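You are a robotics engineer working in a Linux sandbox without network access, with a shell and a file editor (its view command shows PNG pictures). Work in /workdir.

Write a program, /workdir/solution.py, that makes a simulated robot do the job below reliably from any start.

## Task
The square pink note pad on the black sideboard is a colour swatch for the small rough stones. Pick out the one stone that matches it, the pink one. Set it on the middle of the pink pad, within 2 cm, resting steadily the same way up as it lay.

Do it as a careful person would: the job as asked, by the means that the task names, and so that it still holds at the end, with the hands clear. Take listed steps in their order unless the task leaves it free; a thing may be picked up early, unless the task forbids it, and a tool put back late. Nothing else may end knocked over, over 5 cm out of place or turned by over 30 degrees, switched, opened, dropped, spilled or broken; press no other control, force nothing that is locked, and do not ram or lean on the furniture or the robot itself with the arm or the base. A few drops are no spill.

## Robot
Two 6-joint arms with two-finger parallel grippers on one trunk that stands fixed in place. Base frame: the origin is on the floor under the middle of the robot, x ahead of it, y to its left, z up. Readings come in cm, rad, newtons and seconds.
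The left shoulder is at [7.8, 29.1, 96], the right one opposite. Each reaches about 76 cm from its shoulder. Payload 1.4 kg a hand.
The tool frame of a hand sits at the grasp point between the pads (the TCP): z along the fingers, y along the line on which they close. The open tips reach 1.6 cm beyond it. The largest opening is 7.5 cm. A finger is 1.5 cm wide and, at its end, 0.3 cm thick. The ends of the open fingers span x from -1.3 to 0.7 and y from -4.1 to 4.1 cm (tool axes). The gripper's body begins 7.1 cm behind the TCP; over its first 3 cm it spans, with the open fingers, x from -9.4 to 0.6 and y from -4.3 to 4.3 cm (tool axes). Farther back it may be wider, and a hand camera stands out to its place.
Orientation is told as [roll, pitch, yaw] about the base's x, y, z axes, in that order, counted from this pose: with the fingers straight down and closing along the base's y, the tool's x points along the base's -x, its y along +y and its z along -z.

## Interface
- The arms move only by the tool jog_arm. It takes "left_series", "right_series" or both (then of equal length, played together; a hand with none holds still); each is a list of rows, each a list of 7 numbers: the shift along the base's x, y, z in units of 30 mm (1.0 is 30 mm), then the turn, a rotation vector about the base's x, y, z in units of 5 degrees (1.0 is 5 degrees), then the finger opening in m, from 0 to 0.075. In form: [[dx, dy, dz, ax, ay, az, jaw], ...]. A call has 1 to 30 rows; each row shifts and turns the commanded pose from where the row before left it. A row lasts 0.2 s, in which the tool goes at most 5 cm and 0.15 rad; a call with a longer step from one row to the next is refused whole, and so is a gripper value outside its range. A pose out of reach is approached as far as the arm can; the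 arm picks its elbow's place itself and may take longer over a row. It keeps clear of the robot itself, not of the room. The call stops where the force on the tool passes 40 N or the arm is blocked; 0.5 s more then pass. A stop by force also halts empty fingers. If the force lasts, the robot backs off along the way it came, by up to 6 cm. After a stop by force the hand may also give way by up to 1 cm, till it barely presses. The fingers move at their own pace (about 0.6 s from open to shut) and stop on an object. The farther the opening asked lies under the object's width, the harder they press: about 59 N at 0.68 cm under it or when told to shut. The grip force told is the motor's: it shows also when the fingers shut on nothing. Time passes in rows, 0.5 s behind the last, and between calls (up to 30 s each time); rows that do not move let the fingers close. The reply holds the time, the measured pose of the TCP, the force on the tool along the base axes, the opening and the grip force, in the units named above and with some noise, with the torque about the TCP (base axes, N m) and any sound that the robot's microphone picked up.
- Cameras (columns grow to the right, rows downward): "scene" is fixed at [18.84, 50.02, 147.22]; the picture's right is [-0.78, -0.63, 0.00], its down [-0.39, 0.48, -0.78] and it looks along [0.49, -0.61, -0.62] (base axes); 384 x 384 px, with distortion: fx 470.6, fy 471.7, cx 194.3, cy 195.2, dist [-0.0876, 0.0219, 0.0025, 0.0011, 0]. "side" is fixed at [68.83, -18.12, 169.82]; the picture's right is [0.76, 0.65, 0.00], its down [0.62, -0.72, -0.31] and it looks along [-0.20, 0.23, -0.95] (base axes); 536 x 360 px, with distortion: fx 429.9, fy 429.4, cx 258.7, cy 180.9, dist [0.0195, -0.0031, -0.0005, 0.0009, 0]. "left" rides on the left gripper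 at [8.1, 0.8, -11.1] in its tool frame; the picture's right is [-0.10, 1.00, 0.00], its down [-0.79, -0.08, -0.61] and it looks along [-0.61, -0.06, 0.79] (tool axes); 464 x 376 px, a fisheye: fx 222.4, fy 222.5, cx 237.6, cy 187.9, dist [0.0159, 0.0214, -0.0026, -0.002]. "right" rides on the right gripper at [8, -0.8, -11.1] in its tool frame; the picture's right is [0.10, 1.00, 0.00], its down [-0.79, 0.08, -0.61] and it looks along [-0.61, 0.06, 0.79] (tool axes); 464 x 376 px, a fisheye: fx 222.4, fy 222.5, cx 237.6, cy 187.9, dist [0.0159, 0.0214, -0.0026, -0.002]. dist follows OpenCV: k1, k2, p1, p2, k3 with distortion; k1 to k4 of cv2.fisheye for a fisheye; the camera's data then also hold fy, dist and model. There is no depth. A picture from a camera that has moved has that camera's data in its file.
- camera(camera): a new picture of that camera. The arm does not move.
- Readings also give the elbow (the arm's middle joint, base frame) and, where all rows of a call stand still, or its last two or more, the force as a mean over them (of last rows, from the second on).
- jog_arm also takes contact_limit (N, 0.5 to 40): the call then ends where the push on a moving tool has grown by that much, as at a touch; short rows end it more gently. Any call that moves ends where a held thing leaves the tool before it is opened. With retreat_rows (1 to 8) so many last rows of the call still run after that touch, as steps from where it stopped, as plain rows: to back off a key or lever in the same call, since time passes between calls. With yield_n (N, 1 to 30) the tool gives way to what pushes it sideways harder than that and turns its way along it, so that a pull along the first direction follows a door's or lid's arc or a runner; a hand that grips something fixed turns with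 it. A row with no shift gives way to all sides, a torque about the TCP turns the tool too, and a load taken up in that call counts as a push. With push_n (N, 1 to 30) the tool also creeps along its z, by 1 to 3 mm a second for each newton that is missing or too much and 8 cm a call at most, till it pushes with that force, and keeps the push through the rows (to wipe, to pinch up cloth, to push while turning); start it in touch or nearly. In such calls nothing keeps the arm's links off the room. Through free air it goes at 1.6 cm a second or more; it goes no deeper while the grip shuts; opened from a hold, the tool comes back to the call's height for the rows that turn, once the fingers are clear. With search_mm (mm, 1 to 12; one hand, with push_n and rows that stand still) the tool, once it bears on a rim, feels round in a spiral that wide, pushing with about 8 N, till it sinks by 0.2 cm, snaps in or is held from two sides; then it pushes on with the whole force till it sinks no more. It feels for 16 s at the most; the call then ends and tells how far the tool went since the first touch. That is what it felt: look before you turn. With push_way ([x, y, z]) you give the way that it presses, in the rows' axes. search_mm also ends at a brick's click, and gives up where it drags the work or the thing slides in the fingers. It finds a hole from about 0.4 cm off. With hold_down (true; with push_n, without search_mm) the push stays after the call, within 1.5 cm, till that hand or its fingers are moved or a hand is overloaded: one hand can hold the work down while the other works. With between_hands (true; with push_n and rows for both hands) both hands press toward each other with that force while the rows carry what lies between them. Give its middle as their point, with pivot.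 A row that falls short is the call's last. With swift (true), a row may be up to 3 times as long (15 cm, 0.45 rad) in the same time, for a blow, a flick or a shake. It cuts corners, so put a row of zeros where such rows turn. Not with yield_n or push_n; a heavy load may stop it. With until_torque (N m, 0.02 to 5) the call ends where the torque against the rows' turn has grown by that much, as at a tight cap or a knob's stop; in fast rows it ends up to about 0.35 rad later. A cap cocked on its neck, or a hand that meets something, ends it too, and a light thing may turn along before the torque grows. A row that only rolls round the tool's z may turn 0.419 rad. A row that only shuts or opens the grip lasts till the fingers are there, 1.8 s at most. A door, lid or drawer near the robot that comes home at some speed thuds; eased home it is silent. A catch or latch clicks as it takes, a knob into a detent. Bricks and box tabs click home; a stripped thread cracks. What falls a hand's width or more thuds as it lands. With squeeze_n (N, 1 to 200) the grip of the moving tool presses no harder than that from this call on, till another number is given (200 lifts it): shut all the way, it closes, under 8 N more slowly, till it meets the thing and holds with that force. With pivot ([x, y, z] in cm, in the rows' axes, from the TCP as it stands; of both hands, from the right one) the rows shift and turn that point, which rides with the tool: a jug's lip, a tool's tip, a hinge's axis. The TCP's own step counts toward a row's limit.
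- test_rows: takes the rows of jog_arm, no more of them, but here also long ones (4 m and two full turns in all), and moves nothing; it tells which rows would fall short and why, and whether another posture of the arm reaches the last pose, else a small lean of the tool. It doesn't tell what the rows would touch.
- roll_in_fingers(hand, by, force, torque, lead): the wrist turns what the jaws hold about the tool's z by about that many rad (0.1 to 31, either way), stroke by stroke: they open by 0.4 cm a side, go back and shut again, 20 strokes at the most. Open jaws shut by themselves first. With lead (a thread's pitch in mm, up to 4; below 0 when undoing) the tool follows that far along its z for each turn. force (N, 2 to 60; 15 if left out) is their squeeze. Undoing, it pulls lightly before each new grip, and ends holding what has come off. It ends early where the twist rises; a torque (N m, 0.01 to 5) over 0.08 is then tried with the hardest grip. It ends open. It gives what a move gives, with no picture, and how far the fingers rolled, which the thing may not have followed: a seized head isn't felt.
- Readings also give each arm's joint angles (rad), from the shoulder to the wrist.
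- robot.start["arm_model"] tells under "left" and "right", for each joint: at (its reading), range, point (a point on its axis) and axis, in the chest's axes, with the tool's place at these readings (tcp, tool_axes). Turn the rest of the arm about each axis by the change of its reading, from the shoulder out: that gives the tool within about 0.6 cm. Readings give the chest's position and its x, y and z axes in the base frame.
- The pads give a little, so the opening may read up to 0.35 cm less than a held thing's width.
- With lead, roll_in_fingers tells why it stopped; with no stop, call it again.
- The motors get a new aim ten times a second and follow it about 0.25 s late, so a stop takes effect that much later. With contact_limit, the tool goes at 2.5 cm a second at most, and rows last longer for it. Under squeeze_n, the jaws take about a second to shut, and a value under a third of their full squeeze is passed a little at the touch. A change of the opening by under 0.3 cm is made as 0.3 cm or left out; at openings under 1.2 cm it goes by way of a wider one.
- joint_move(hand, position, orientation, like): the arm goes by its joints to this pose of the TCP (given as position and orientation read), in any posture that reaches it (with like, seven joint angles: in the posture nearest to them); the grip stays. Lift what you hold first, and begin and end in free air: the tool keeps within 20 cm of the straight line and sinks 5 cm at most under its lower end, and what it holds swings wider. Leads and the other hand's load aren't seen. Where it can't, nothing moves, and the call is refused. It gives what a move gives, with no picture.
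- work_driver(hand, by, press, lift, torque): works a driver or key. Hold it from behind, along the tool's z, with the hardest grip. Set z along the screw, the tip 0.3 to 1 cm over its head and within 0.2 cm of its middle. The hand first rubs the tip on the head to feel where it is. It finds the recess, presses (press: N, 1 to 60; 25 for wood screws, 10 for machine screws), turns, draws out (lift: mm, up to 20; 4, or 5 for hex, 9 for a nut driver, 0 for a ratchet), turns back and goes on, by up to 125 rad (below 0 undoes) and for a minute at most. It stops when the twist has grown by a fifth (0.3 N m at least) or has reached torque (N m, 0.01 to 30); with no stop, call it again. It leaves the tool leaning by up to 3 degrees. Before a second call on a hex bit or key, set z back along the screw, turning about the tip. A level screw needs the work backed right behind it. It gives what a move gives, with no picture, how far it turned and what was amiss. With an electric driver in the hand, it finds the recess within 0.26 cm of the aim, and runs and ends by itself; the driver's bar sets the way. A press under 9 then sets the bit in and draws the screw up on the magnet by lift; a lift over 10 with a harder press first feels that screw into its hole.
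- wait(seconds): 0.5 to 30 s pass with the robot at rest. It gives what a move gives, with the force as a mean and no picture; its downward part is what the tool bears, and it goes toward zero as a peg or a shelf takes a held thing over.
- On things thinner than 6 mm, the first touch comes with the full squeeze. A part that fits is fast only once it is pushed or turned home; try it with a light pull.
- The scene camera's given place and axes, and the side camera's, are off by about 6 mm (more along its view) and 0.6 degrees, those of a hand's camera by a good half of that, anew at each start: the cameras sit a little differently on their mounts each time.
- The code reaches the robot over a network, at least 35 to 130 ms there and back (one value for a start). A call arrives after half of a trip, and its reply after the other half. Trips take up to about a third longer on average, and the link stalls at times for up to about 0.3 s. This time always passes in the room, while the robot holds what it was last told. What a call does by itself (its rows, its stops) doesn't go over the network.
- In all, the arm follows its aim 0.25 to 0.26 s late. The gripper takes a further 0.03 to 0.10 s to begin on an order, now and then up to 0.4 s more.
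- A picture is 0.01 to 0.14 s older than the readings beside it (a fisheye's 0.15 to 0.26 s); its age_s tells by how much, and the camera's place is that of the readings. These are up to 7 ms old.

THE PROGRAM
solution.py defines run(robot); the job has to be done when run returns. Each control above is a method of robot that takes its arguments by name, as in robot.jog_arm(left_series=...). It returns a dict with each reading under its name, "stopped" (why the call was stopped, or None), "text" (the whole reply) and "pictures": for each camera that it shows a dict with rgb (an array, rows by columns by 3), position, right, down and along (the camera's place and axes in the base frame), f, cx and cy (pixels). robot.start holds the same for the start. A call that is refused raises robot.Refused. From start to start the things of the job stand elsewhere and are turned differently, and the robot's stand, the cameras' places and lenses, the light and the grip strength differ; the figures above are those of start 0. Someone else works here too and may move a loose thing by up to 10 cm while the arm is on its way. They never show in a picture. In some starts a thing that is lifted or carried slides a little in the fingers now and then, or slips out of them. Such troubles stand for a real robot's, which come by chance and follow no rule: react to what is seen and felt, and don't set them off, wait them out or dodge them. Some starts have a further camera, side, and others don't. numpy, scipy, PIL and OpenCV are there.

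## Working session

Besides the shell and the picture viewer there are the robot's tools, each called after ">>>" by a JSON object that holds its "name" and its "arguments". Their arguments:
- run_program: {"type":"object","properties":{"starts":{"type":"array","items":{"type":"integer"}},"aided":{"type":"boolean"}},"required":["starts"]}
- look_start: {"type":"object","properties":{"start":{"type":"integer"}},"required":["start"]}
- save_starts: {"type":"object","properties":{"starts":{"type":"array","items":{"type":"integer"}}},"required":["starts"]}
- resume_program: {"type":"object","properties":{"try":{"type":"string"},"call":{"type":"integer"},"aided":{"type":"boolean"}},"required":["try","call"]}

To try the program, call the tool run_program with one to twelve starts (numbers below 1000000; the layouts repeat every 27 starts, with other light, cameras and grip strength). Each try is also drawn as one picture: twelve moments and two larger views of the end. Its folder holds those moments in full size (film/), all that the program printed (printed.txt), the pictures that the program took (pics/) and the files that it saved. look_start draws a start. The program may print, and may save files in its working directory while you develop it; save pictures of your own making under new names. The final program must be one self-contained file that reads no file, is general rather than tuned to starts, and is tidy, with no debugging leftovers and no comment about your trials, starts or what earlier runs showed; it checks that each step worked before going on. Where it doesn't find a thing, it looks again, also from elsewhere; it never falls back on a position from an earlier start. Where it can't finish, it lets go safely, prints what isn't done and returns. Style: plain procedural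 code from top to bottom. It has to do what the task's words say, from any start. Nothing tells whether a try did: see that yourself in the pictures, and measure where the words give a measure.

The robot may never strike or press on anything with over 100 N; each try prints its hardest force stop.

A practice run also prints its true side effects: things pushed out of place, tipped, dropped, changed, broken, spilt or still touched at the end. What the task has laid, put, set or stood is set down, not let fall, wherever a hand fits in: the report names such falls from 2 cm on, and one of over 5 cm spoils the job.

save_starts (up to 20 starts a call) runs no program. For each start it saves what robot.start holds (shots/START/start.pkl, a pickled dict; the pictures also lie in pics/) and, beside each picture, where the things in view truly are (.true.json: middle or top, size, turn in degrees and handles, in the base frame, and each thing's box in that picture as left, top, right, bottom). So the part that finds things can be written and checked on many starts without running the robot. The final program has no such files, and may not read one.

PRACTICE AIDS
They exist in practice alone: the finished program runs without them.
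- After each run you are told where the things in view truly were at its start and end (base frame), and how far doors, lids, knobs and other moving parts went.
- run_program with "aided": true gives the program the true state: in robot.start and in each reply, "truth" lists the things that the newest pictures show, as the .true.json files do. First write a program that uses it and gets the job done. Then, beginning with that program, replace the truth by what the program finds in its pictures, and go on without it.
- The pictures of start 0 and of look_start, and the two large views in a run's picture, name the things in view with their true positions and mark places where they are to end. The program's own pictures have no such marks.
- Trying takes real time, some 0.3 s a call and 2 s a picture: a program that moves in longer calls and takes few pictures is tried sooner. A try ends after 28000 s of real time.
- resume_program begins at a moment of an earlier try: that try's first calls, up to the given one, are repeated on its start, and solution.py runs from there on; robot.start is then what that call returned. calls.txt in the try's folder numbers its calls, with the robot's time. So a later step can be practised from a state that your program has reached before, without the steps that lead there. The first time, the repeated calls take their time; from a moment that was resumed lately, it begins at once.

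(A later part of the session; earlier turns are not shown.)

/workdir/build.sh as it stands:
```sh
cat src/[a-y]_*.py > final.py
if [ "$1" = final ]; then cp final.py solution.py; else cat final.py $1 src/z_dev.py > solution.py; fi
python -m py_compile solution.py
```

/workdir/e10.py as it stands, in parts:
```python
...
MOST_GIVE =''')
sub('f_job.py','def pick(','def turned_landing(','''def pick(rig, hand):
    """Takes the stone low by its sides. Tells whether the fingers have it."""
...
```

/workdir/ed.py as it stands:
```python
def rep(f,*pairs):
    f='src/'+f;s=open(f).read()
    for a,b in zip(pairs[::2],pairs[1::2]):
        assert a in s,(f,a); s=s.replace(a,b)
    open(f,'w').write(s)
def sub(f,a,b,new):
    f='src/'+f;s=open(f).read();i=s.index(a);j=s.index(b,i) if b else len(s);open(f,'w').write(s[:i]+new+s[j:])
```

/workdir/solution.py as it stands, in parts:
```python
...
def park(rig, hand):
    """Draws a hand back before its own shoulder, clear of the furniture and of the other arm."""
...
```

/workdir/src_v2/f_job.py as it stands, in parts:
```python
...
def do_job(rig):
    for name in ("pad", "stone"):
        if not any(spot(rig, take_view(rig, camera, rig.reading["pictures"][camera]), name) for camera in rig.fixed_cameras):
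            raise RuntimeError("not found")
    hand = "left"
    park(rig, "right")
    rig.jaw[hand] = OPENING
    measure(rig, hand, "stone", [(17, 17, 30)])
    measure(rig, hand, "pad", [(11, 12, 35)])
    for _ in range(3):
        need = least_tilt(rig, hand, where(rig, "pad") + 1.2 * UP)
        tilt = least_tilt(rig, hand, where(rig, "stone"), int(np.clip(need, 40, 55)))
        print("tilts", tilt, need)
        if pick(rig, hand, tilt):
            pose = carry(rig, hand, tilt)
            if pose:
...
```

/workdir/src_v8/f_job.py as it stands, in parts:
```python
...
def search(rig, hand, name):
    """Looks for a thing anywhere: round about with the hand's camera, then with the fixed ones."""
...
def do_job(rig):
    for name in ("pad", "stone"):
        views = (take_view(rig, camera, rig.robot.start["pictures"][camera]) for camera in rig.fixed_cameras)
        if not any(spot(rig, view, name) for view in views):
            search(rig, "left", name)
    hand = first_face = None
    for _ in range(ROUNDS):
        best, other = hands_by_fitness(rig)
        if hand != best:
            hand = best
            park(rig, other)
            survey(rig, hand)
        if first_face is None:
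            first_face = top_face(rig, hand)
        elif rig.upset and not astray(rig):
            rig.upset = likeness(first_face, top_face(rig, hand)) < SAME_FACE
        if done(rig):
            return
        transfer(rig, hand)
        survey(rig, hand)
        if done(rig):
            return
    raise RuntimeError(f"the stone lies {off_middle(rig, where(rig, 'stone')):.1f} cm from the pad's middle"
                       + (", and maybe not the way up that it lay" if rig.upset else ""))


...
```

View /workdir/runs/034_start100/film.png

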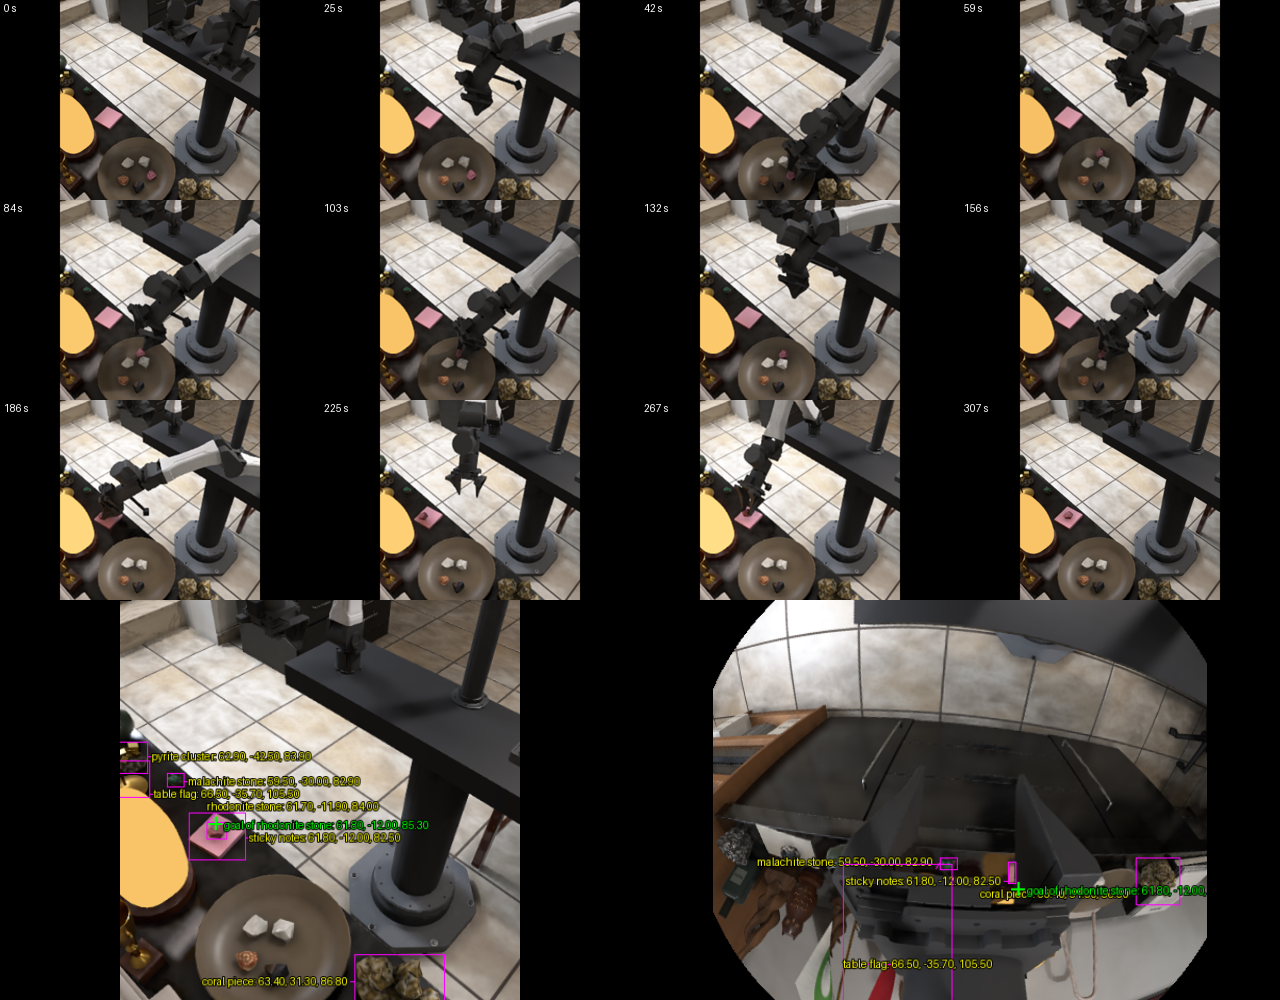

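```bash
cd /workdir && export OMP_NUM_THREADS=1 OPENBLAS_NUM_THREADS=1; python - <<'E'
from ed import *
rep('f_job.py','''            search(rig, "left", name)
''','''            park(rig, "right")
            search(rig, "left", name)
''')
E
sh build.sh final; cat t_init.py; time python t_init.py | tail -30; sed -n '1,52p' solution.py; sed -n '/the job$/,$p' solution.py
```

```text
from an import *
import glob,json
bad=0;E=[]
for f in sorted(glob.glob('shots/*/start.pkl'),key=lambda f:int(f.split('/')[1])):
    S=pickle.load(open(f,'rb'));rig=new_rig(SimpleNamespace(start=S));T={}
    for j in glob.glob(f[:-9]+'**/*.true.json',recursive=True):
        J=json.load(open(j));J=J['things'] if isinstance(J,dict) and 'things' in J else J
        for t in J: T[t['name']]=t
    out=[]
    for name,tn in(('pad','sticky notes'),('stone','rhodonite stone')):
        ok=any(spot(rig,take_view(rig,c,S['pictures'][c]),name) for c in rig.fixed_cameras)
        if not ok:
            out.append(name+' unseen')
            if name=='pad': break
        elif tn not in T: out.append(name+' no truth %s'%where(rig,name))
        else:
            e=where(rig,name)-T[tn]['centre'];E.append(e)
            if np.linalg.norm(e[:2])>4: out.append('%s off %s'%(name,e))
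    if out: print(f,rig.fixed_cameras,out)
print(len(E))
200
"""Takes the pink stone out of its dish and sets it on the middle of the pink note pad.

Lengths are in cm, headings and tilts in degrees. A pose is a pair (position, axes) with the
tool's axes as columns. A tilt counts from the fingers pointing straight down.
"""
from types import SimpleNamespace

import cv2
import numpy as np
from scipy import ndimage
from scipy.interpolate import griddata
from scipy.optimize import least_squares
from scipy.spatial.transform import Rotation

HANDS = ("left", "right")
UP = np.array([0.0, 0.0, 1.0])
FINGERS_DOWN = np.diag([-1.0, 1.0, -1.0])

# How far the readings may be from the truth (one standard deviation).
JOINT_DOUBT = np.radians([1.0, 3.0, 4.0, 4.0, 3.0, 3.0])
REST_DOUBT = 0.5  # of the fingertips' place, with the arm drawn in
PLAY_DOUBT = np.radians(0.15)  # of the first joint, anew at each stop
MOUNT_DOUBT = np.r_[np.radians([0.35] * 3), 0.35, 0.35, 0.6]
TOP_HEIGHT, TOP_DOUBT = 84.0, 8.0  # of a sideboard, before it has been measured

PINK = np.array([0.5, 0.24])  # log(R * B / G^2) and log(R / B)
PALEST_PINK = 0.18
# The least pinkness and the least share of its own brightness within a patch, and its worst mismatch.
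PAD_LIMITS = PALEST_PINK, 0.5, 0.8
STONE_LIMITS = 0.26, 0.35, 0.35

SHOULDER = np.eye(6)[1]  # picks out the joint that lowers the arm
SHOULDER_LEAD = np.radians(0.85)  # how far friction makes it trail its command
SKID = 0.3  # how far the fingertips slide outwards while they feel for a surface
ELBOW_SLACK = 0.5  # how much of the arm's full stretch is left unused

WORK_TILT = 50  # any flatter, and the hand's camera hangs lower than the fingertips
PAD_TILT = 58  # flatter fingers hold more surely; at the pad, the camera hangs clear of the sideboard
ASTRAY = 12.5  # a stone dropped this far from its first place may have left its dish
ASTRAY_TILT, ASTRAY_YAW = 46, 40  # it is then taken across the pad, which the hand's camera has to clear
MOST_TIP = 13  # the stone may be set down tipped by this much and still settles as it lay
GRIP_BACK = 0.65  # slanting fingers cross the stone's middle this far beyond the grasp point
WIDE_OPEN = 6.0
FINGER_ROOM = 0.6  # on each side of the stone; wider fingers would land on its neighbours
SQUEEZE = 12  # N
RIM_LIFT = 4.5  # takes the stone and the fingertips over the rim of a shallow dish
LEAST_GRIP = 0.75  # of the stone's width; a narrower grip has caught only an edge of it
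MOST_GIVE = 0.2  # a grip whose width changes by more has let the stone turn in it
MOST_SHORT = 2.0  # a hand that ends farther short of the pad's middle hands over to the other
PAD_ROOM = 7.5  # from the pad's middle, a stone lies this far to be clear of it
NEAR_ENOUGH = 1.4  # to the pad's middle: 2 cm are asked, less the error of measuring
OVER_YAW, OVER_TILT = 122, -42  # set down from the side like this, the stone gets a quarter turn over
# ---------------------------------------------------------------- the job

def search(rig, hand, name):
    """Looks for a thing anywhere: round about with the hand's camera, then with the fixed ones."""
    base = rig.arms[hand].base
    for heading in np.array([35, 15, 55, -5]) * -np.sign(base[1]):
        move(rig, hand, (base + 36 * level(heading) + 9 * UP, tool_axes(heading, 45)))
        view = take_view(rig, hand)
        if name == "stone":
            spot(rig, view, "pad", sought=False)
        if spot(rig, view, name, np.inf):
            return
    park(rig, hand)
    if not any(spot(rig, take_view(rig, camera), name, np.inf) for camera in rig.fixed_cameras):
        raise RuntimeError(f"the {name} is not to be seen")


def measure(rig, hand, name, stations):
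    """Looks at a thing from these stations in turn, and anew if it has moved or none of them shows it.

    A station is given as for pose_by. The last sight from one is returned.
    """
    for extra in range(5):
        key, sight = rig.latest[name], None
        for back, above, tilt, swing, roll, yaw in stations:
            rig.jaw[hand] = WIDE_OPEN / 2 if roll else WIDE_OPEN
            pose = pose_by(rig, hand, where(rig, name), back + extra, above + extra, tilt, swing, roll, yaw)
            move(rig, hand, pose)
            view = take_view(rig, hand)
            if name == "stone" and (roll or above > 12 or off_middle(rig, where(rig, "stone")) > 9):
                spot(rig, view, "pad", sought=False)
            if spot(rig, view, name):
                sight = rig.sights[-1]
            else:
                search(rig, hand, name)
                move(rig, hand, pose)
            if name == "pad":
                spot(rig, view, "stone", sought=False)
            if rig.latest[name] != key:
                break
        if rig.latest[name] == key and (sight or astray(rig)):  # a rim may hide it from all of them
            return sight or rig.sights[-1]
    raise RuntimeError(f"the {name} cannot be made out well enough")


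def survey(rig, hand):
    """Measures the stone and the pad from high up. A stone at the pad's edge would spoil its outline."""
    measure(rig, hand, "stone", [(15, 17, 30, 0, 0, 0)])
    if not 2.5 < off_middle(rig, where(rig, "stone")) < 9:
        measure(rig, hand, "pad", [(9, 14, 36, 0, 0, 0)])


def top_face(rig, hand):
    """Rolls the wrist to bring its camera right over the stone, and maps the face that lies up."""
    view = measure(rig, hand, "stone", [(-2, 7, 40, 8, 105, 0)]).view
    return markings(view.picture, true_camera(view, rig.value), where(rig, "stone"))


def jaw_width(rig, hand):
    return rig.reading[hand + "_gripper_width"]


def holds(rig, hand):
    slipped = "left the tool" in (rig.reading["stopped"] or "")
    return rig.jaw[hand] == 0 and 1.2 < jaw_width(rig, hand) < 4.6 and not slipped


def astray(rig):
    """Whether the stone has dropped on the way. It may then lie at the dish's rim, or partly under it."""
    stone = where(rig, "stone")
    return rig.upset and np.linalg.norm((stone - rig.home)[:2]) > ASTRAY and not on_pad(rig, stone)


def yaw_homewards(rig, hand):
    """The yaw that faces the stone's first place, as far as the hand reaches, and so the rim between them."""
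    stone = where(rig, "stone")
    x, y, _ = (rig.home - stone) @ turn(UP * np.radians(heading_to(rig, hand, stone)))
    wanted = np.clip(np.degrees(np.arctan2(y, x)), -ASTRAY_YAW, ASTRAY_YAW) * (1, 0, 0.5)[rig.failures % 3]
    reached = (yaw for yaw in np.linspace(wanted, 0, 21)
               if least_tilt(rig, hand, stone + 0.7 * UP, ASTRAY_TILT, yaw=yaw) == ASTRAY_TILT)
    return next(reached, 0)


def pick(rig, hand):
    """Takes the stone low by its sides. Tells whether the fingers have it."""
    stray = astray(rig)
    yaw = yaw_homewards(rig, hand) if stray else 0
    stations = [(8, 12, 30, 16, 0, 0), (0, 8, WORK_TILT, 9, 0, 0), (0, 7.5, WORK_TILT, 0, 0, 0)]
    if yaw:
        stations.append((1, 7.5, WORK_TILT, 0, 0, yaw))
    width = measure(rig, hand, "stone", stations).width
    stone, opening = where(rig, "stone"), width + 2 * FINGER_ROOM
    if rig.home is None:
        rig.home = stone
    if on_pad(rig, stone):
        tilt, opening = PAD_TILT, WIDE_OPEN
    else:
        tilt = ASTRAY_TILT if stray else WORK_TILT - 8 * (rig.failures % 3)  # steeper fingers need less room
    tilt = least_tilt(rig, hand, stone + 0.7 * UP, tilt, yaw=yaw)
    if tilt > 75:
        raise RuntimeError("the stone lies out of reach")
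    back = GRIP_BACK if stray or rig.failures else GRIP_BACK + SKID  # a grip too far back squeezes the stone out
    pose = pose_by(rig, hand, stone, back, 0.7, tilt, yaw=yaw)
    rig.jaw[hand] = opening
    if stray:  # going in and out along their own line, the fingers pass under a rim
        settle(rig, hand, backed(swung_up(rig.arms[hand], pose, 1.0), 3.5), 1.0)
    if touch_down(rig, hand, pose, 1.0 if stray else 2.0) < 1.1:
        set_jaw(rig, hand, 0)
        position, axes = true_pose(rig, hand)
        rig.grip = SimpleNamespace(pose=(position, axes), tilt=tilt, width=jaw_width(rig, hand), stray=stray,
                                   offset=(stone - position) @ axes * [1, 0, 1])
        if not holds(rig, hand) or rig.grip.width < LEAST_GRIP * min(width, 2 * stone_radius(rig)):
            set_jaw(rig, hand, opening)
    if stray:
        move(rig, hand, backed(true_pose(rig, hand), 3.0), 0.7)
    return holds(rig, hand)


def turned_landing(rig, hand):
    """The tool's pose that sets the stone on the pad a quarter turn over, if this hand reaches it."""
    pad, arm = where(rig, "pad"), rig.arms[hand]
    heading = heading_to(rig, hand, pad)
    axes = tool_axes(heading - OVER_YAW * np.sign(arm.base[1]), OVER_TILT)
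    place = pad + 2.1 * UP - axes @ rig.grip.offset
    short = max(0, ELBOW_SLACK - posture(arm, as_read(rig, hand, (place, axes))).slack)
    return (place - short * level(heading), axes) if short < MOST_SHORT else None


def landing(rig, hand):
    """The tool's pose that sets the stone on the pad's middle.

    If this hand cannot get near enough, the stone goes beside the pad, for the other hand to take on.
    """
    pad, grip = where(rig, "pad"), rig.grip
    heading = heading_to(rig, hand, pad)
    aim = pad + 1.7 * UP - tool_axes(heading, grip.tilt) @ grip.offset * [1, 1, 0] - SKID * level(heading)
    place = within_reach(rig, hand, aim, grip.tilt + MOST_TIP, rig.arms[hand].base)
    if np.linalg.norm(place - aim) > MOST_SHORT:
        beside = aim - UP + PAD_ROOM * unit((grip.pose[0] - aim) * [1, 1, 0])
        place = within_reach(rig, hand, beside, grip.tilt + 3, grip.pose[0])
    return pose_by(rig, hand, place, 0, 0, grip.tilt)


def deliver(rig, hand):
    """Carries the stone low to the pad, wherever that lies by then, and lowers it. Tells whether it rests."""
    origin = rig.grip.pose[0]
    height = origin[2] + RIM_LIFT
    if not rise(rig, hand, height - true_pose(rig, hand)[0][2]) or not holds(rig, hand):
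        return False
    for _ in range(4):
        key = rig.latest["pad"]
        above = within_reach(rig, hand, np.r_[where(rig, "pad")[:2], height], WORK_TILT + 3, origin)
        if not settle(rig, hand, pose_by(rig, hand, above, 0, 0, WORK_TILT), 1.3, 0.8) or not holds(rig, hand):
            return False
        view = take_view(rig, hand)
        if not pink_in_fingers(view):
            return False
        if not spot(rig, view, "pad"):
            height += 2
        elif rig.latest["pad"] == key:
            turned = turned_landing(rig, hand) if rig.upset and not rig.grip.stray else None
            early = touch_down(rig, hand, turned or landing(rig, hand))
            return early < 1.6 and holds(rig, hand)
    return False


def put_back(rig, hand):
    """Lowers the stone again where it was taken from."""
    above = swung_up(rig.arms[hand], rig.grip.pose, RIM_LIFT)
    rise(rig, hand, max(above[0][2] - true_pose(rig, hand)[0][2], 0))
    move(rig, hand, above, 1.0)
    if holds(rig, hand):
        touch_down(rig, hand, rig.grip.pose)


def let_go(rig, hand):
    if rig.jaw[hand] == 0:
        set_jaw(rig, hand, max(jaw_width(rig, hand), 2.5) + 2.5 * FINGER_ROOM)
    rise(rig, hand, 6)


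def transfer(rig, hand):
    """One try at bringing the stone to the pad. It ends with the hand open and lifted."""
    picked = pick(rig, hand)
    stone = where(rig, "stone")
    if picked and not deliver(rig, hand) and holds(rig, hand):
        put_back(rig, hand)
    if not holds(rig, hand) or abs(jaw_width(rig, hand) - rig.grip.width) > MOST_GIVE:
        rig.upset = True  # another face may now be up
    rig.failures = 0 if picked else rig.failures + 1
    if picked:
        position, axes = true_pose(rig, hand)
        stone = np.r_[(position + axes @ rig.grip.offset)[:2], stone[2]]
    if on_pad(rig, stone):
        stone = np.r_[stone[:2], where(rig, "pad")[2] + 0.9]
        new_place(rig, "pad", rig.value[rig.latest["pad"]].copy(), spread=0.5)  # a touch may have shifted it
    new_place(rig, "stone", stone, 0.3 if holds(rig, hand) else 0.6)
    let_go(rig, hand)


def done(rig):
    return not rig.upset and off_middle(rig, where(rig, "stone")) < NEAR_ENOUGH


def hands_by_fitness(rig):
    """Both hands, the one that reaches the stone better first. A stone astray is best taken from the pad's side."""
    stone = where(rig, "stone")
    side = (stone + where(rig, "pad")) / 2 if astray(rig) else stone
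    return sorted(HANDS, key=lambda hand: (least_tilt(rig, hand, stone + 0.7 * UP, WORK_TILT),
                                           np.linalg.norm(side - rig.arms[hand].base)))


def do_job(rig):
    for name in ("pad", "stone"):
        views = (take_view(rig, camera, rig.robot.start["pictures"][camera]) for camera in rig.fixed_cameras)
        if not any(spot(rig, view, name) for view in views):
            park(rig, "right")
            search(rig, "left", name)
    hand = first_face = None
    for _ in range(ROUNDS):
        best, other = hands_by_fitness(rig)
        if hand != best:
            hand = best
            park(rig, other)
            survey(rig, hand)
        if first_face is None:
            first_face = top_face(rig, hand)
        elif rig.upset and not astray(rig):
            rig.upset = likeness(first_face, top_face(rig, hand)) < SAME_FACE
        if done(rig):
            return
        transfer(rig, hand)
        survey(rig, hand)
        if done(rig):
            return
    raise RuntimeError(f"the stone lies {off_middle(rig, where(rig, 'stone')):.1f} cm from the pad's middle"
                       + (", and maybe not the way up that it lay" if rig.upset else ""))


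def run(robot):
    rig = new_rig(robot)
    try:
        do_job(rig)
    except Exception as trouble:  # whatever it is, the hands still have to let go and draw back
        print("Not done: the pink stone is not set on the pad as asked;", trouble)
    for hand in HANDS:
        if holds(rig, hand):
            put_back(rig, hand)
            let_go(rig, hand)
        park(rig, hand)
real	0m14.358s
user	0m13.922s
sys	0m0.569s
```

```bash
cd /workdir && sh build.sh && python -m pyflakes final.py 2>&1 | head -3; python - <<'E'
import re
s=open('/workdir/final.py').read()
for n in set(re.findall(r'^def (\w+)',s,re.M))|set(re.findall(r'\b[A-Z][A-Z_]{2,}\b',s.split('# ------')[0])):
    if len(re.findall(r'\b'+n+r'\b',s))<2: print('once',n)
E
```

```text
python3.13: No module named pyflakes
once run
```

>>> {"name": "run_program", "arguments": {"starts": [112,113,114,115,116,117,118,119,120,121,122,123]}}

```text
start 112: the program ran to its end; ended at 148 s after 76 calls; force stops 0; side effects: none; picture: runs/035_start112/film.png
truly, at the start (base frame, cm): rhodonite stone middle [66.4, 16.1, 83.5], turned -144.0 degrees; sticky notes middle [60.9, -6.7, 82.5], turned 158.0 degrees; coral piece middle [63.4, 31.3, 86.8], turned -90.0 degrees; quartz stone middle [64.7, 11.1, 83.5], turned -72.0 degrees; stone dish middle [69.0, 12.5, 83.9], turned -90.0 degrees; malachite stone middle [59.5, -30.0, 82.9], turned -90.0 degrees; quartz stone middle [69.0, 8.0, 83.7], turned 0.0 degrees
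truly, at the end (base frame, cm): rhodonite stone middle [60.7, -6.5, 84.0], turned -173.0 degrees; sticky notes middle [60.9, -6.7, 82.5], turned 158.0 degrees; malachite stone middle [59.5, -30.0, 82.9], turned -90.0 degrees; coral piece middle [63.4, 31.3, 86.8], turned -90.0 degrees; table flag middle [66.5, -35.7, 105.5], turned 40.0 degrees; pyrite cluster middle [62.8, -42.5, 83.9], turned -90.0 degrees; small pot middle [60.5, -53.0, 85.1], turned -90.0 degrees
truly, parts that move: black sideboard top drawer slides from 0 (shut) to 280 (open) mm: 0 at the start, 0 to 0 on the way, 0 at the end
l off 24.3
; l down 0.2; UNDELIVERED LOST; l off 24.0
; like 0.93; l down 0.3; l down 0.3; l off 0.3
;

start 113: the program ran to its end; ended at 103 s after 56 calls; force stops 0; side effects: none; picture: runs/035_start113/film.png
truly, at the start (base frame, cm): rhodonite stone middle [66.4, 6.1, 83.5], turned -144.0 degrees; sticky notes middle [61.9, -14.6, 82.5], turned 2.0 degrees; malachite stone middle [59.5, -40.0, 82.9], turned -90.0 degrees; quartz stone middle [64.7, 1.1, 83.5], turned -72.0 degrees
truly, at the end (base frame, cm): rhodonite stone middle [61.8, -14.9, 84.0], turned -172.0 degrees; sticky notes middle [61.9, -14.6, 82.5], turned 2.0 degrees; malachite stone middle [59.5, -40.0, 82.9], turned -90.0 degrees; coral piece middle [63.4, 21.3, 86.8], turned -90.0 degrees; table flag middle [66.5, -45.7, 105.5], turned 40.0 degrees
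truly, parts that move: black sideboard top drawer slides from 0 (shut) to 280 (open) mm: 0 at the start, 0 to 0 on the way, 0 at the end
l off 21.3
; l down 0.2; l down -0.0; l off 0.3
;

start 114: the program ran to its end; ended at 102 s after 52 calls; force stops 0; side effects: none; picture: runs/035_start114/film.png
truly, at the start (base frame, cm): rhodonite stone middle [66.4, 6.1, 83.5], turned -144.0 degrees; sticky notes middle [59.9, -17.1, 82.5], turned -36.0 degrees; quartz stone middle [64.7, 1.1, 83.5], turned -72.0 degrees; malachite stone middle [59.5, -40.0, 82.9], turned -90.0 degrees; quartz stone middle [69.0, -2.0, 83.7], turned 0.0 degrees; coral piece middle [63.4, 21.3, 86.8], turned -90.0 degrees
truly, at the end (base frame, cm): rhodonite stone middle [60.1, -16.9, 84.0], turned 180.0 degrees; sticky notes middle [59.9, -17.1, 82.5], turned -36.0 degrees; malachite stone middle [59.5, -40.0, 82.9], turned -90.0 degrees; coral piece middle [63.4, 21.3, 86.8], turned -90.0 degrees; table flag middle [66.5, -45.7, 105.5], turned 40.0 degrees
truly, parts that move: salt lamp switch turns from 0 (shut) to 50 (open) degrees: 50 at the start, 50 to 50 on the way, 50 at the end; black sideboard top drawer slides from 0 (shut) to 280 (open) mm: 0 at the start, 0 to 0 on the way, 0 at the end
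l off 24.1
; l down -0.0; l down -0.0; l off 0.5
;

start 115: the program ran to its end; ended at 95 s after 48 calls; force stops 0; side effects: none; picture: runs/035_start115/film.png
truly, at the start (base frame, cm): rhodonite stone middle [66.4, 16.1, 83.5], turned -144.0 degrees; sticky notes middle [61.3, -17.1, 82.5], turned -83.0 degrees; malachite stone middle [59.5, -30.0, 82.9], turned -90.0 degrees; quartz stone middle [64.7, 11.1, 83.5], turned -72.0 degrees; coral piece middle [63.4, 31.3, 86.8], turned -90.0 degrees; stone dish middle [69.0, 12.5, 83.9], turned -90.0 degrees; table flag middle [66.5, -35.7, 105.5], turned 40.0 degrees; quartz stone middle [69.0, 8.0, 83.7], turned 0.0 degrees
truly, at the end (base frame, cm): rhodonite stone middle [61.5, -16.7, 84.0], turned -177.0 degrees; sticky notes middle [61.3, -17.1, 82.5], turned -83.0 degrees; malachite stone middle [59.5, -30.0, 82.9], turned -90.0 degrees; coral piece middle [63.4, 31.3, 86.8], turned -90.0 degrees; table flag middle [66.5, -35.7, 105.5], turned 40.0 degrees; pyrite cluster middle [62.8, -42.5, 83.9], turned -90.0 degrees; small pot middle [60.5, -53.0, 85.1], turned -90.0 degrees
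truly, parts that move: black sideboard top drawer slides from 0 (shut) to 280 (open) mm: 0 at the start, 0 to 0 on the way, 0 at the end; salt lamp switch turns from 0 (shut) to 50 (open) degrees: 50 at the start, 50 to 50 on the way, 50 at the end
l off 33.3
; l down -0.3; l down -0.4; l off 0.6
;

start 116: the program ran to its end; ended at 99 s after 53 calls; force stops 0; side effects: none; picture: runs/035_start116/film.png
truly, at the start (base frame, cm): rhodonite stone middle [51.4, 16.1, 83.5], turned -144.0 degrees; sticky notes middle [48.0, -11.8, 82.5], turned 16.0 degrees; malachite stone middle [44.5, -30.0, 82.9], turned -90.0 degrees; coral piece middle [48.4, 31.3, 86.8], turned -90.0 degrees; table flag middle [51.5, -35.7, 105.5], turned 40.0 degrees; salt lamp middle [61.0, -12.5, 92.2], turned -90.0 degrees; quartz stone middle [49.7, 11.1, 83.5], turned -72.0 degrees; quartz stone middle [54.0, 8.0, 83.7], turned 0.0 degrees; pile of bulletins middle [58.9, 51.1, 86.3], turned -93.0 degrees; document folder middle [59.0, 51.0, 83.7], turned -88.0 degrees; pyrite cluster middle [47.8, -42.5, 83.9], turned -90.0 degrees; stone dish middle [54.0, 12.5, 83.9], turned -90.0 degrees; cactus carving middle [65.0, -28.0, 89.5], turned -30.0 degrees; agate stone middle [58.3, 11.1, 83.4], turned 72.0 degrees; obsidian stone middle [56.6, 16.1, 83.6], turned 144.0 degrees; brass trophy middle [70.0, 0.0, 89.8], turned -80.0 degrees
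truly, at the end (base frame, cm): rhodonite stone middle [47.8, -12.5, 84.0], turned 180.0 degrees; sticky notes middle [48.0, -11.8, 82.5], turned 16.0 degrees; malachite stone middle [44.5, -30.0, 82.9], turned -90.0 degrees; table flag middle [51.5, -35.7, 105.5], turned 40.0 degrees; coral piece middle [48.4, 31.3, 86.8], turned -90.0 degrees; pyrite cluster middle [47.8, -42.5, 83.9], turned -90.0 degrees; small pot middle [45.5, -53.0, 85.1], turned -90.0 degrees; table flag middle [53.5, -51.2, 105.5], turned 40.0 degrees; quartz stone middle [49.8, 10.9, 83.5], turned -78.0 degrees; stone dish middle [54.0, 12.5, 83.9], turned -90.0 degrees; obsidian stone middle [56.6, 16.1, 83.6], turned 144.0 degrees; quartz stone middle [54.0, 8.0, 83.7], turned 0.0 degrees; salt lamp middle [61.0, -12.5, 92.2], turned -90.0 degrees; cactus carving middle [65.0, -28.0, 89.5], turned -30.0 degrees; agate stone middle [58.3, 11.1, 83.4], turned 72.0 degrees; pile of bulletins middle [58.9, 51.1, 86.3], turned -93.0 degrees
truly, parts that move: black sideboard top drawer slides from 0 (shut) to 280 (open) mm: 0 at the start, 0 to 0 on the way, 0 at the end; salt lamp switch turns from 0 (shut) to 50 (open) degrees: 50 at the start, 50 to 50 on the way, 50 at the end
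l off 27.9
; l down -0.6; l down -0.6; l off 0.7
;

start 117: the program ran to its end; ended at 92 s after 46 calls; force stops 0; side effects: none; picture: runs/035_start117/film.png
truly, at the start (base frame, cm): rhodonite stone middle [66.4, 11.1, 83.5], turned -144.0 degrees; sticky notes middle [59.8, -17.3, 82.5], turned -148.0 degrees; malachite stone middle [59.5, -35.0, 82.9], turned -90.0 degrees; coral piece middle [63.4, 26.3, 86.8], turned -90.0 degrees
truly, at the end (base frame, cm): rhodonite stone middle [59.7, -17.3, 84.0], turned 180.0 degrees; sticky notes middle [59.8, -17.3, 82.5], turned -148.0 degrees; malachite stone middle [59.5, -35.0, 82.9], turned -90.0 degrees; coral piece middle [63.4, 26.3, 86.8], turned -90.0 degrees; table flag middle [66.5, -40.7, 105.5], turned 40.0 degrees; pyrite cluster middle [62.8, -47.5, 83.9], turned -90.0 degrees
truly, parts that move: black sideboard top drawer slides from 0 (shut) to 280 (open) mm: 0 at the start, 0 to 0 on the way, 0 at the end
l off 29.7
; l down 0.0; l down 0.1; l off 0.3
;

start 118: the program ran to its end; ended at 108 s after 60 calls; force stops 0; side effects: none; picture: runs/035_start118/film.png
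truly, at the start (base frame, cm): rhodonite stone middle [66.4, 16.1, 83.5], turned -144.0 degrees; sticky notes middle [59.3, -15.8, 82.5], turned -18.0 degrees; malachite stone middle [59.5, -30.0, 82.9], turned -90.0 degrees; quartz stone middle [64.7, 11.1, 83.5], turned -72.0 degrees; coral piece middle [63.4, 31.3, 86.8], turned -90.0 degrees; table flag middle [66.5, -35.7, 105.5], turned 40.0 degrees; stone dish middle [69.0, 12.5, 83.9], turned -90.0 degrees; quartz stone middle [69.0, 8.0, 83.7], turned 0.0 degrees
truly, at the end (base frame, cm): rhodonite stone middle [59.2, -15.7, 84.0], turned -177.0 degrees; sticky notes middle [59.2, -15.9, 82.5], turned -17.0 degrees; malachite stone middle [59.5, -30.0, 82.9], turned -90.0 degrees; coral piece middle [63.4, 31.3, 86.8], turned -90.0 degrees; table flag middle [66.5, -35.7, 105.5], turned 40.0 degrees; pyrite cluster middle [62.8, -42.5, 83.9], turned -90.0 degrees; small pot middle [60.5, -53.0, 85.1], turned -90.0 degrees
truly, parts that move: salt lamp switch turns from 0 (shut) to 50 (open) degrees: 50 at the start, 50 to 50 on the way, 50 at the end; black sideboard top drawer slides from 0 (shut) to 280 (open) mm: 0 at the start, 0 to 0 on the way, 0 at the end
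l off 32.7
; l down -0.4; l down -0.4; l off 0.2
;

start 119: the program ran to its end; ended at 100 s after 53 calls; force stops 0; side effects: none; picture: runs/035_start119/film.png
truly, at the start (base frame, cm): rhodonite stone middle [66.4, 6.1, 83.5], turned -144.0 degrees; sticky notes middle [62.3, -17.0, 82.5], turned -145.0 degrees; quartz stone middle [64.7, 1.1, 83.5], turned -72.0 degrees; malachite stone middle [59.5, -40.0, 82.9], turned -90.0 degrees; coral piece middle [63.4, 21.3, 86.8], turned -90.0 degrees; quartz stone middle [69.0, -2.0, 83.7], turned 0.0 degrees
truly, at the end (base frame, cm): rhodonite stone middle [62.8, -16.9, 84.0], turned -178.0 degrees; sticky notes middle [62.4, -17.1, 82.5], turned -145.0 degrees; malachite stone middle [59.5, -40.0, 82.9], turned -90.0 degrees; coral piece middle [63.4, 21.3, 86.8], turned -90.0 degrees; table flag middle [66.5, -45.7, 105.5], turned 40.0 degrees
truly, parts that move: black sideboard top drawer slides from 0 (shut) to 280 (open) mm: 0 at the start, 0 to 0 on the way, 0 at the end
l off 23.6
; l down -0.4; l down -0.5; l off 0.4
;

start 120: the program ran to its end; ended at 109 s after 60 calls; force stops 0; side effects: none; picture: runs/035_start120/film.png
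truly, at the start (base frame, cm): rhodonite stone middle [66.4, 16.1, 83.5], turned -144.0 degrees; sticky notes middle [62.6, -12.0, 82.5], turned 59.0 degrees; coral piece middle [63.4, 31.3, 86.8], turned -90.0 degrees; malachite stone middle [59.5, -30.0, 82.9], turned -90.0 degrees
truly, at the end (base frame, cm): rhodonite stone middle [62.7, -12.1, 84.0], turned -172.0 degrees; sticky notes middle [62.6, -12.0, 82.5], turned 59.0 degrees; malachite stone middle [59.5, -30.0, 82.9], turned -90.0 degrees; coral piece middle [63.4, 31.3, 86.8], turned -90.0 degrees; table flag middle [66.5, -35.7, 105.5], turned 40.0 degrees; pyrite cluster middle [62.9, -42.5, 83.9], turned -90.0 degrees
truly, parts that move: black sideboard top drawer slides from 0 (shut) to 280 (open) mm: 0 at the start, 0 to 0 on the way, 0 at the end
l off 28.1
; l down 0.2; l down 0.1; l off 0.2
;

start 121: the program ran to its end; ended at 98 s after 52 calls; force stops 0; side effects: none; picture: runs/035_start121/film.png
truly, at the start (base frame, cm): rhodonite stone middle [66.4, 11.1, 83.5], turned -144.0 degrees; sticky notes middle [59.4, -13.8, 82.5], turned 173.0 degrees; malachite stone middle [59.5, -35.0, 82.9], turned -90.0 degrees; coral piece middle [63.4, 26.3, 86.8], turned -90.0 degrees; quartz stone middle [64.7, 6.1, 83.5], turned -72.0 degrees
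truly, at the end (base frame, cm): rhodonite stone middle [60.0, -13.9, 84.0], turned -174.0 degrees; sticky notes middle [59.9, -14.2, 82.5], turned 174.0 degrees; malachite stone middle [59.5, -35.0, 82.9], turned -90.0 degrees; coral piece middle [63.4, 26.3, 86.8], turned -90.0 degrees; table flag middle [66.5, -40.7, 105.5], turned 40.0 degrees; pyrite cluster middle [62.8, -47.5, 83.9], turned -90.0 degrees
truly, parts that move: black sideboard top drawer slides from 0 (shut) to 280 (open) mm: 0 at the start, 0 to 0 on the way, 0 at the end
l off 26.0
; l down -0.2; l down -0.1; l off 0.5
;

start 122: the program ran to its end; ended at 147 s after 77 calls; force stops 0; side effects: none; picture: runs/035_start122/film.png
truly, at the start (base frame, cm): rhodonite stone middle [61.4, 11.1, 83.5], turned -144.0 degrees; sticky notes middle [57.5, -11.1, 82.5], turned 61.0 degrees; coral piece middle [58.4, 26.3, 86.8], turned -90.0 degrees; quartz stone middle [59.7, 6.1, 83.5], turned -72.0 degrees; malachite stone middle [54.5, -35.0, 82.9], turned -90.0 degrees; stone dish middle [64.0, 7.5, 83.9], turned -90.0 degrees; quartz stone middle [64.0, 3.0, 83.7], turned 0.0 degrees; obsidian stone middle [66.6, 11.1, 83.6], turned 144.0 degrees; table flag middle [61.5, -40.7, 105.5], turned 40.0 degrees; salt lamp middle [71.0, -17.5, 92.2], turned -90.0 degrees; agate stone middle [68.3, 6.1, 83.4], turned 72.0 degrees
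truly, at the end (base frame, cm): rhodonite stone middle [57.9, -11.6, 84.0], turned -172.0 degrees; sticky notes middle [57.4, -11.3, 82.5], turned 62.0 degrees; malachite stone middle [54.5, -35.0, 82.9], turned -90.0 degrees; coral piece middle [58.4, 26.3, 86.8], turned -90.0 degrees; table flag middle [61.5, -40.7, 105.5], turned 40.0 degrees; pyrite cluster middle [57.8, -47.5, 83.9], turned -90.0 degrees; small pot middle [55.5, -58.0, 85.1], turned -90.0 degrees
truly, parts that move: salt lamp switch turns from 0 (shut) to 50 (open) degrees: 50 at the start, 50 to 50 on the way, 50 at the end; black sideboard top drawer slides from 0 (shut) to 280 (open) mm: 0 at the start, 0 to 0 on the way, 0 at the end
l off 22.7
; l down 0.1; UNDELIVERED LOST; l off 23.0
; like 0.96; l down -0.0; l down -0.1; l off 0.4
;

start 123: the program ran to its end; ended at 91 s after 48 calls; force stops 0; side effects: none; picture: runs/035_start123/film.png
truly, at the start (base frame, cm): rhodonite stone middle [66.4, 16.1, 83.5], turned -144.0 degrees; sticky notes middle [60.9, -6.0, 82.5], turned 88.0 degrees; malachite stone middle [59.5, -30.0, 82.9], turned -90.0 degrees; coral piece middle [63.4, 31.3, 86.8], turned -90.0 degrees
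truly, at the end (base frame, cm): rhodonite stone middle [60.9, -6.0, 84.0], turned -169.0 degrees; sticky notes middle [61.1, -6.2, 82.5], turned 88.0 degrees; malachite stone middle [59.5, -30.0, 82.9], turned -90.0 degrees; coral piece middle [63.4, 31.3, 86.8], turned -90.0 degrees; table flag middle [66.5, -35.7, 105.5], turned 40.0 degrees; pyrite cluster middle [62.8, -42.5, 83.9], turned -90.0 degrees; small pot middle [60.5, -53.0, 85.1], turned -90.0 degrees
truly, parts that move: black sideboard top drawer slides from 0 (shut) to 280 (open) mm: 0 at the start, 0 to 0 on the way, 0 at the end
l off 22.3
; l down 0.4; l down -0.0; l off 0.5
;
```

```bash
cd /workdir && python - <<'E'
for f in ('a_head.py',):
    s=open('src/'+f).read().rstrip('\n')+'\n\n';open('src/'+f,'w').write(s)
E
sh build.sh final && cp -r src src_v9 && wc -l solution.py && grep -nE "truth\"|pickle|open\(|print\(|import " solution.py; awk 'length>120' solution.py; md5sum solution.py
```

```text
922 solution.py
6:from types import SimpleNamespace
8:import cv2
9:import numpy as np
10:from scipy import ndimage
11:from scipy.interpolate import griddata
12:from scipy.optimize import least_squares
13:from scipy.spatial.transform import Rotation
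917:        print("Not done: the pink stone is not set on the pad as asked;", trouble)
4c0cc7a4bc2a8279c00420d3df04dc0c  solution.py
```

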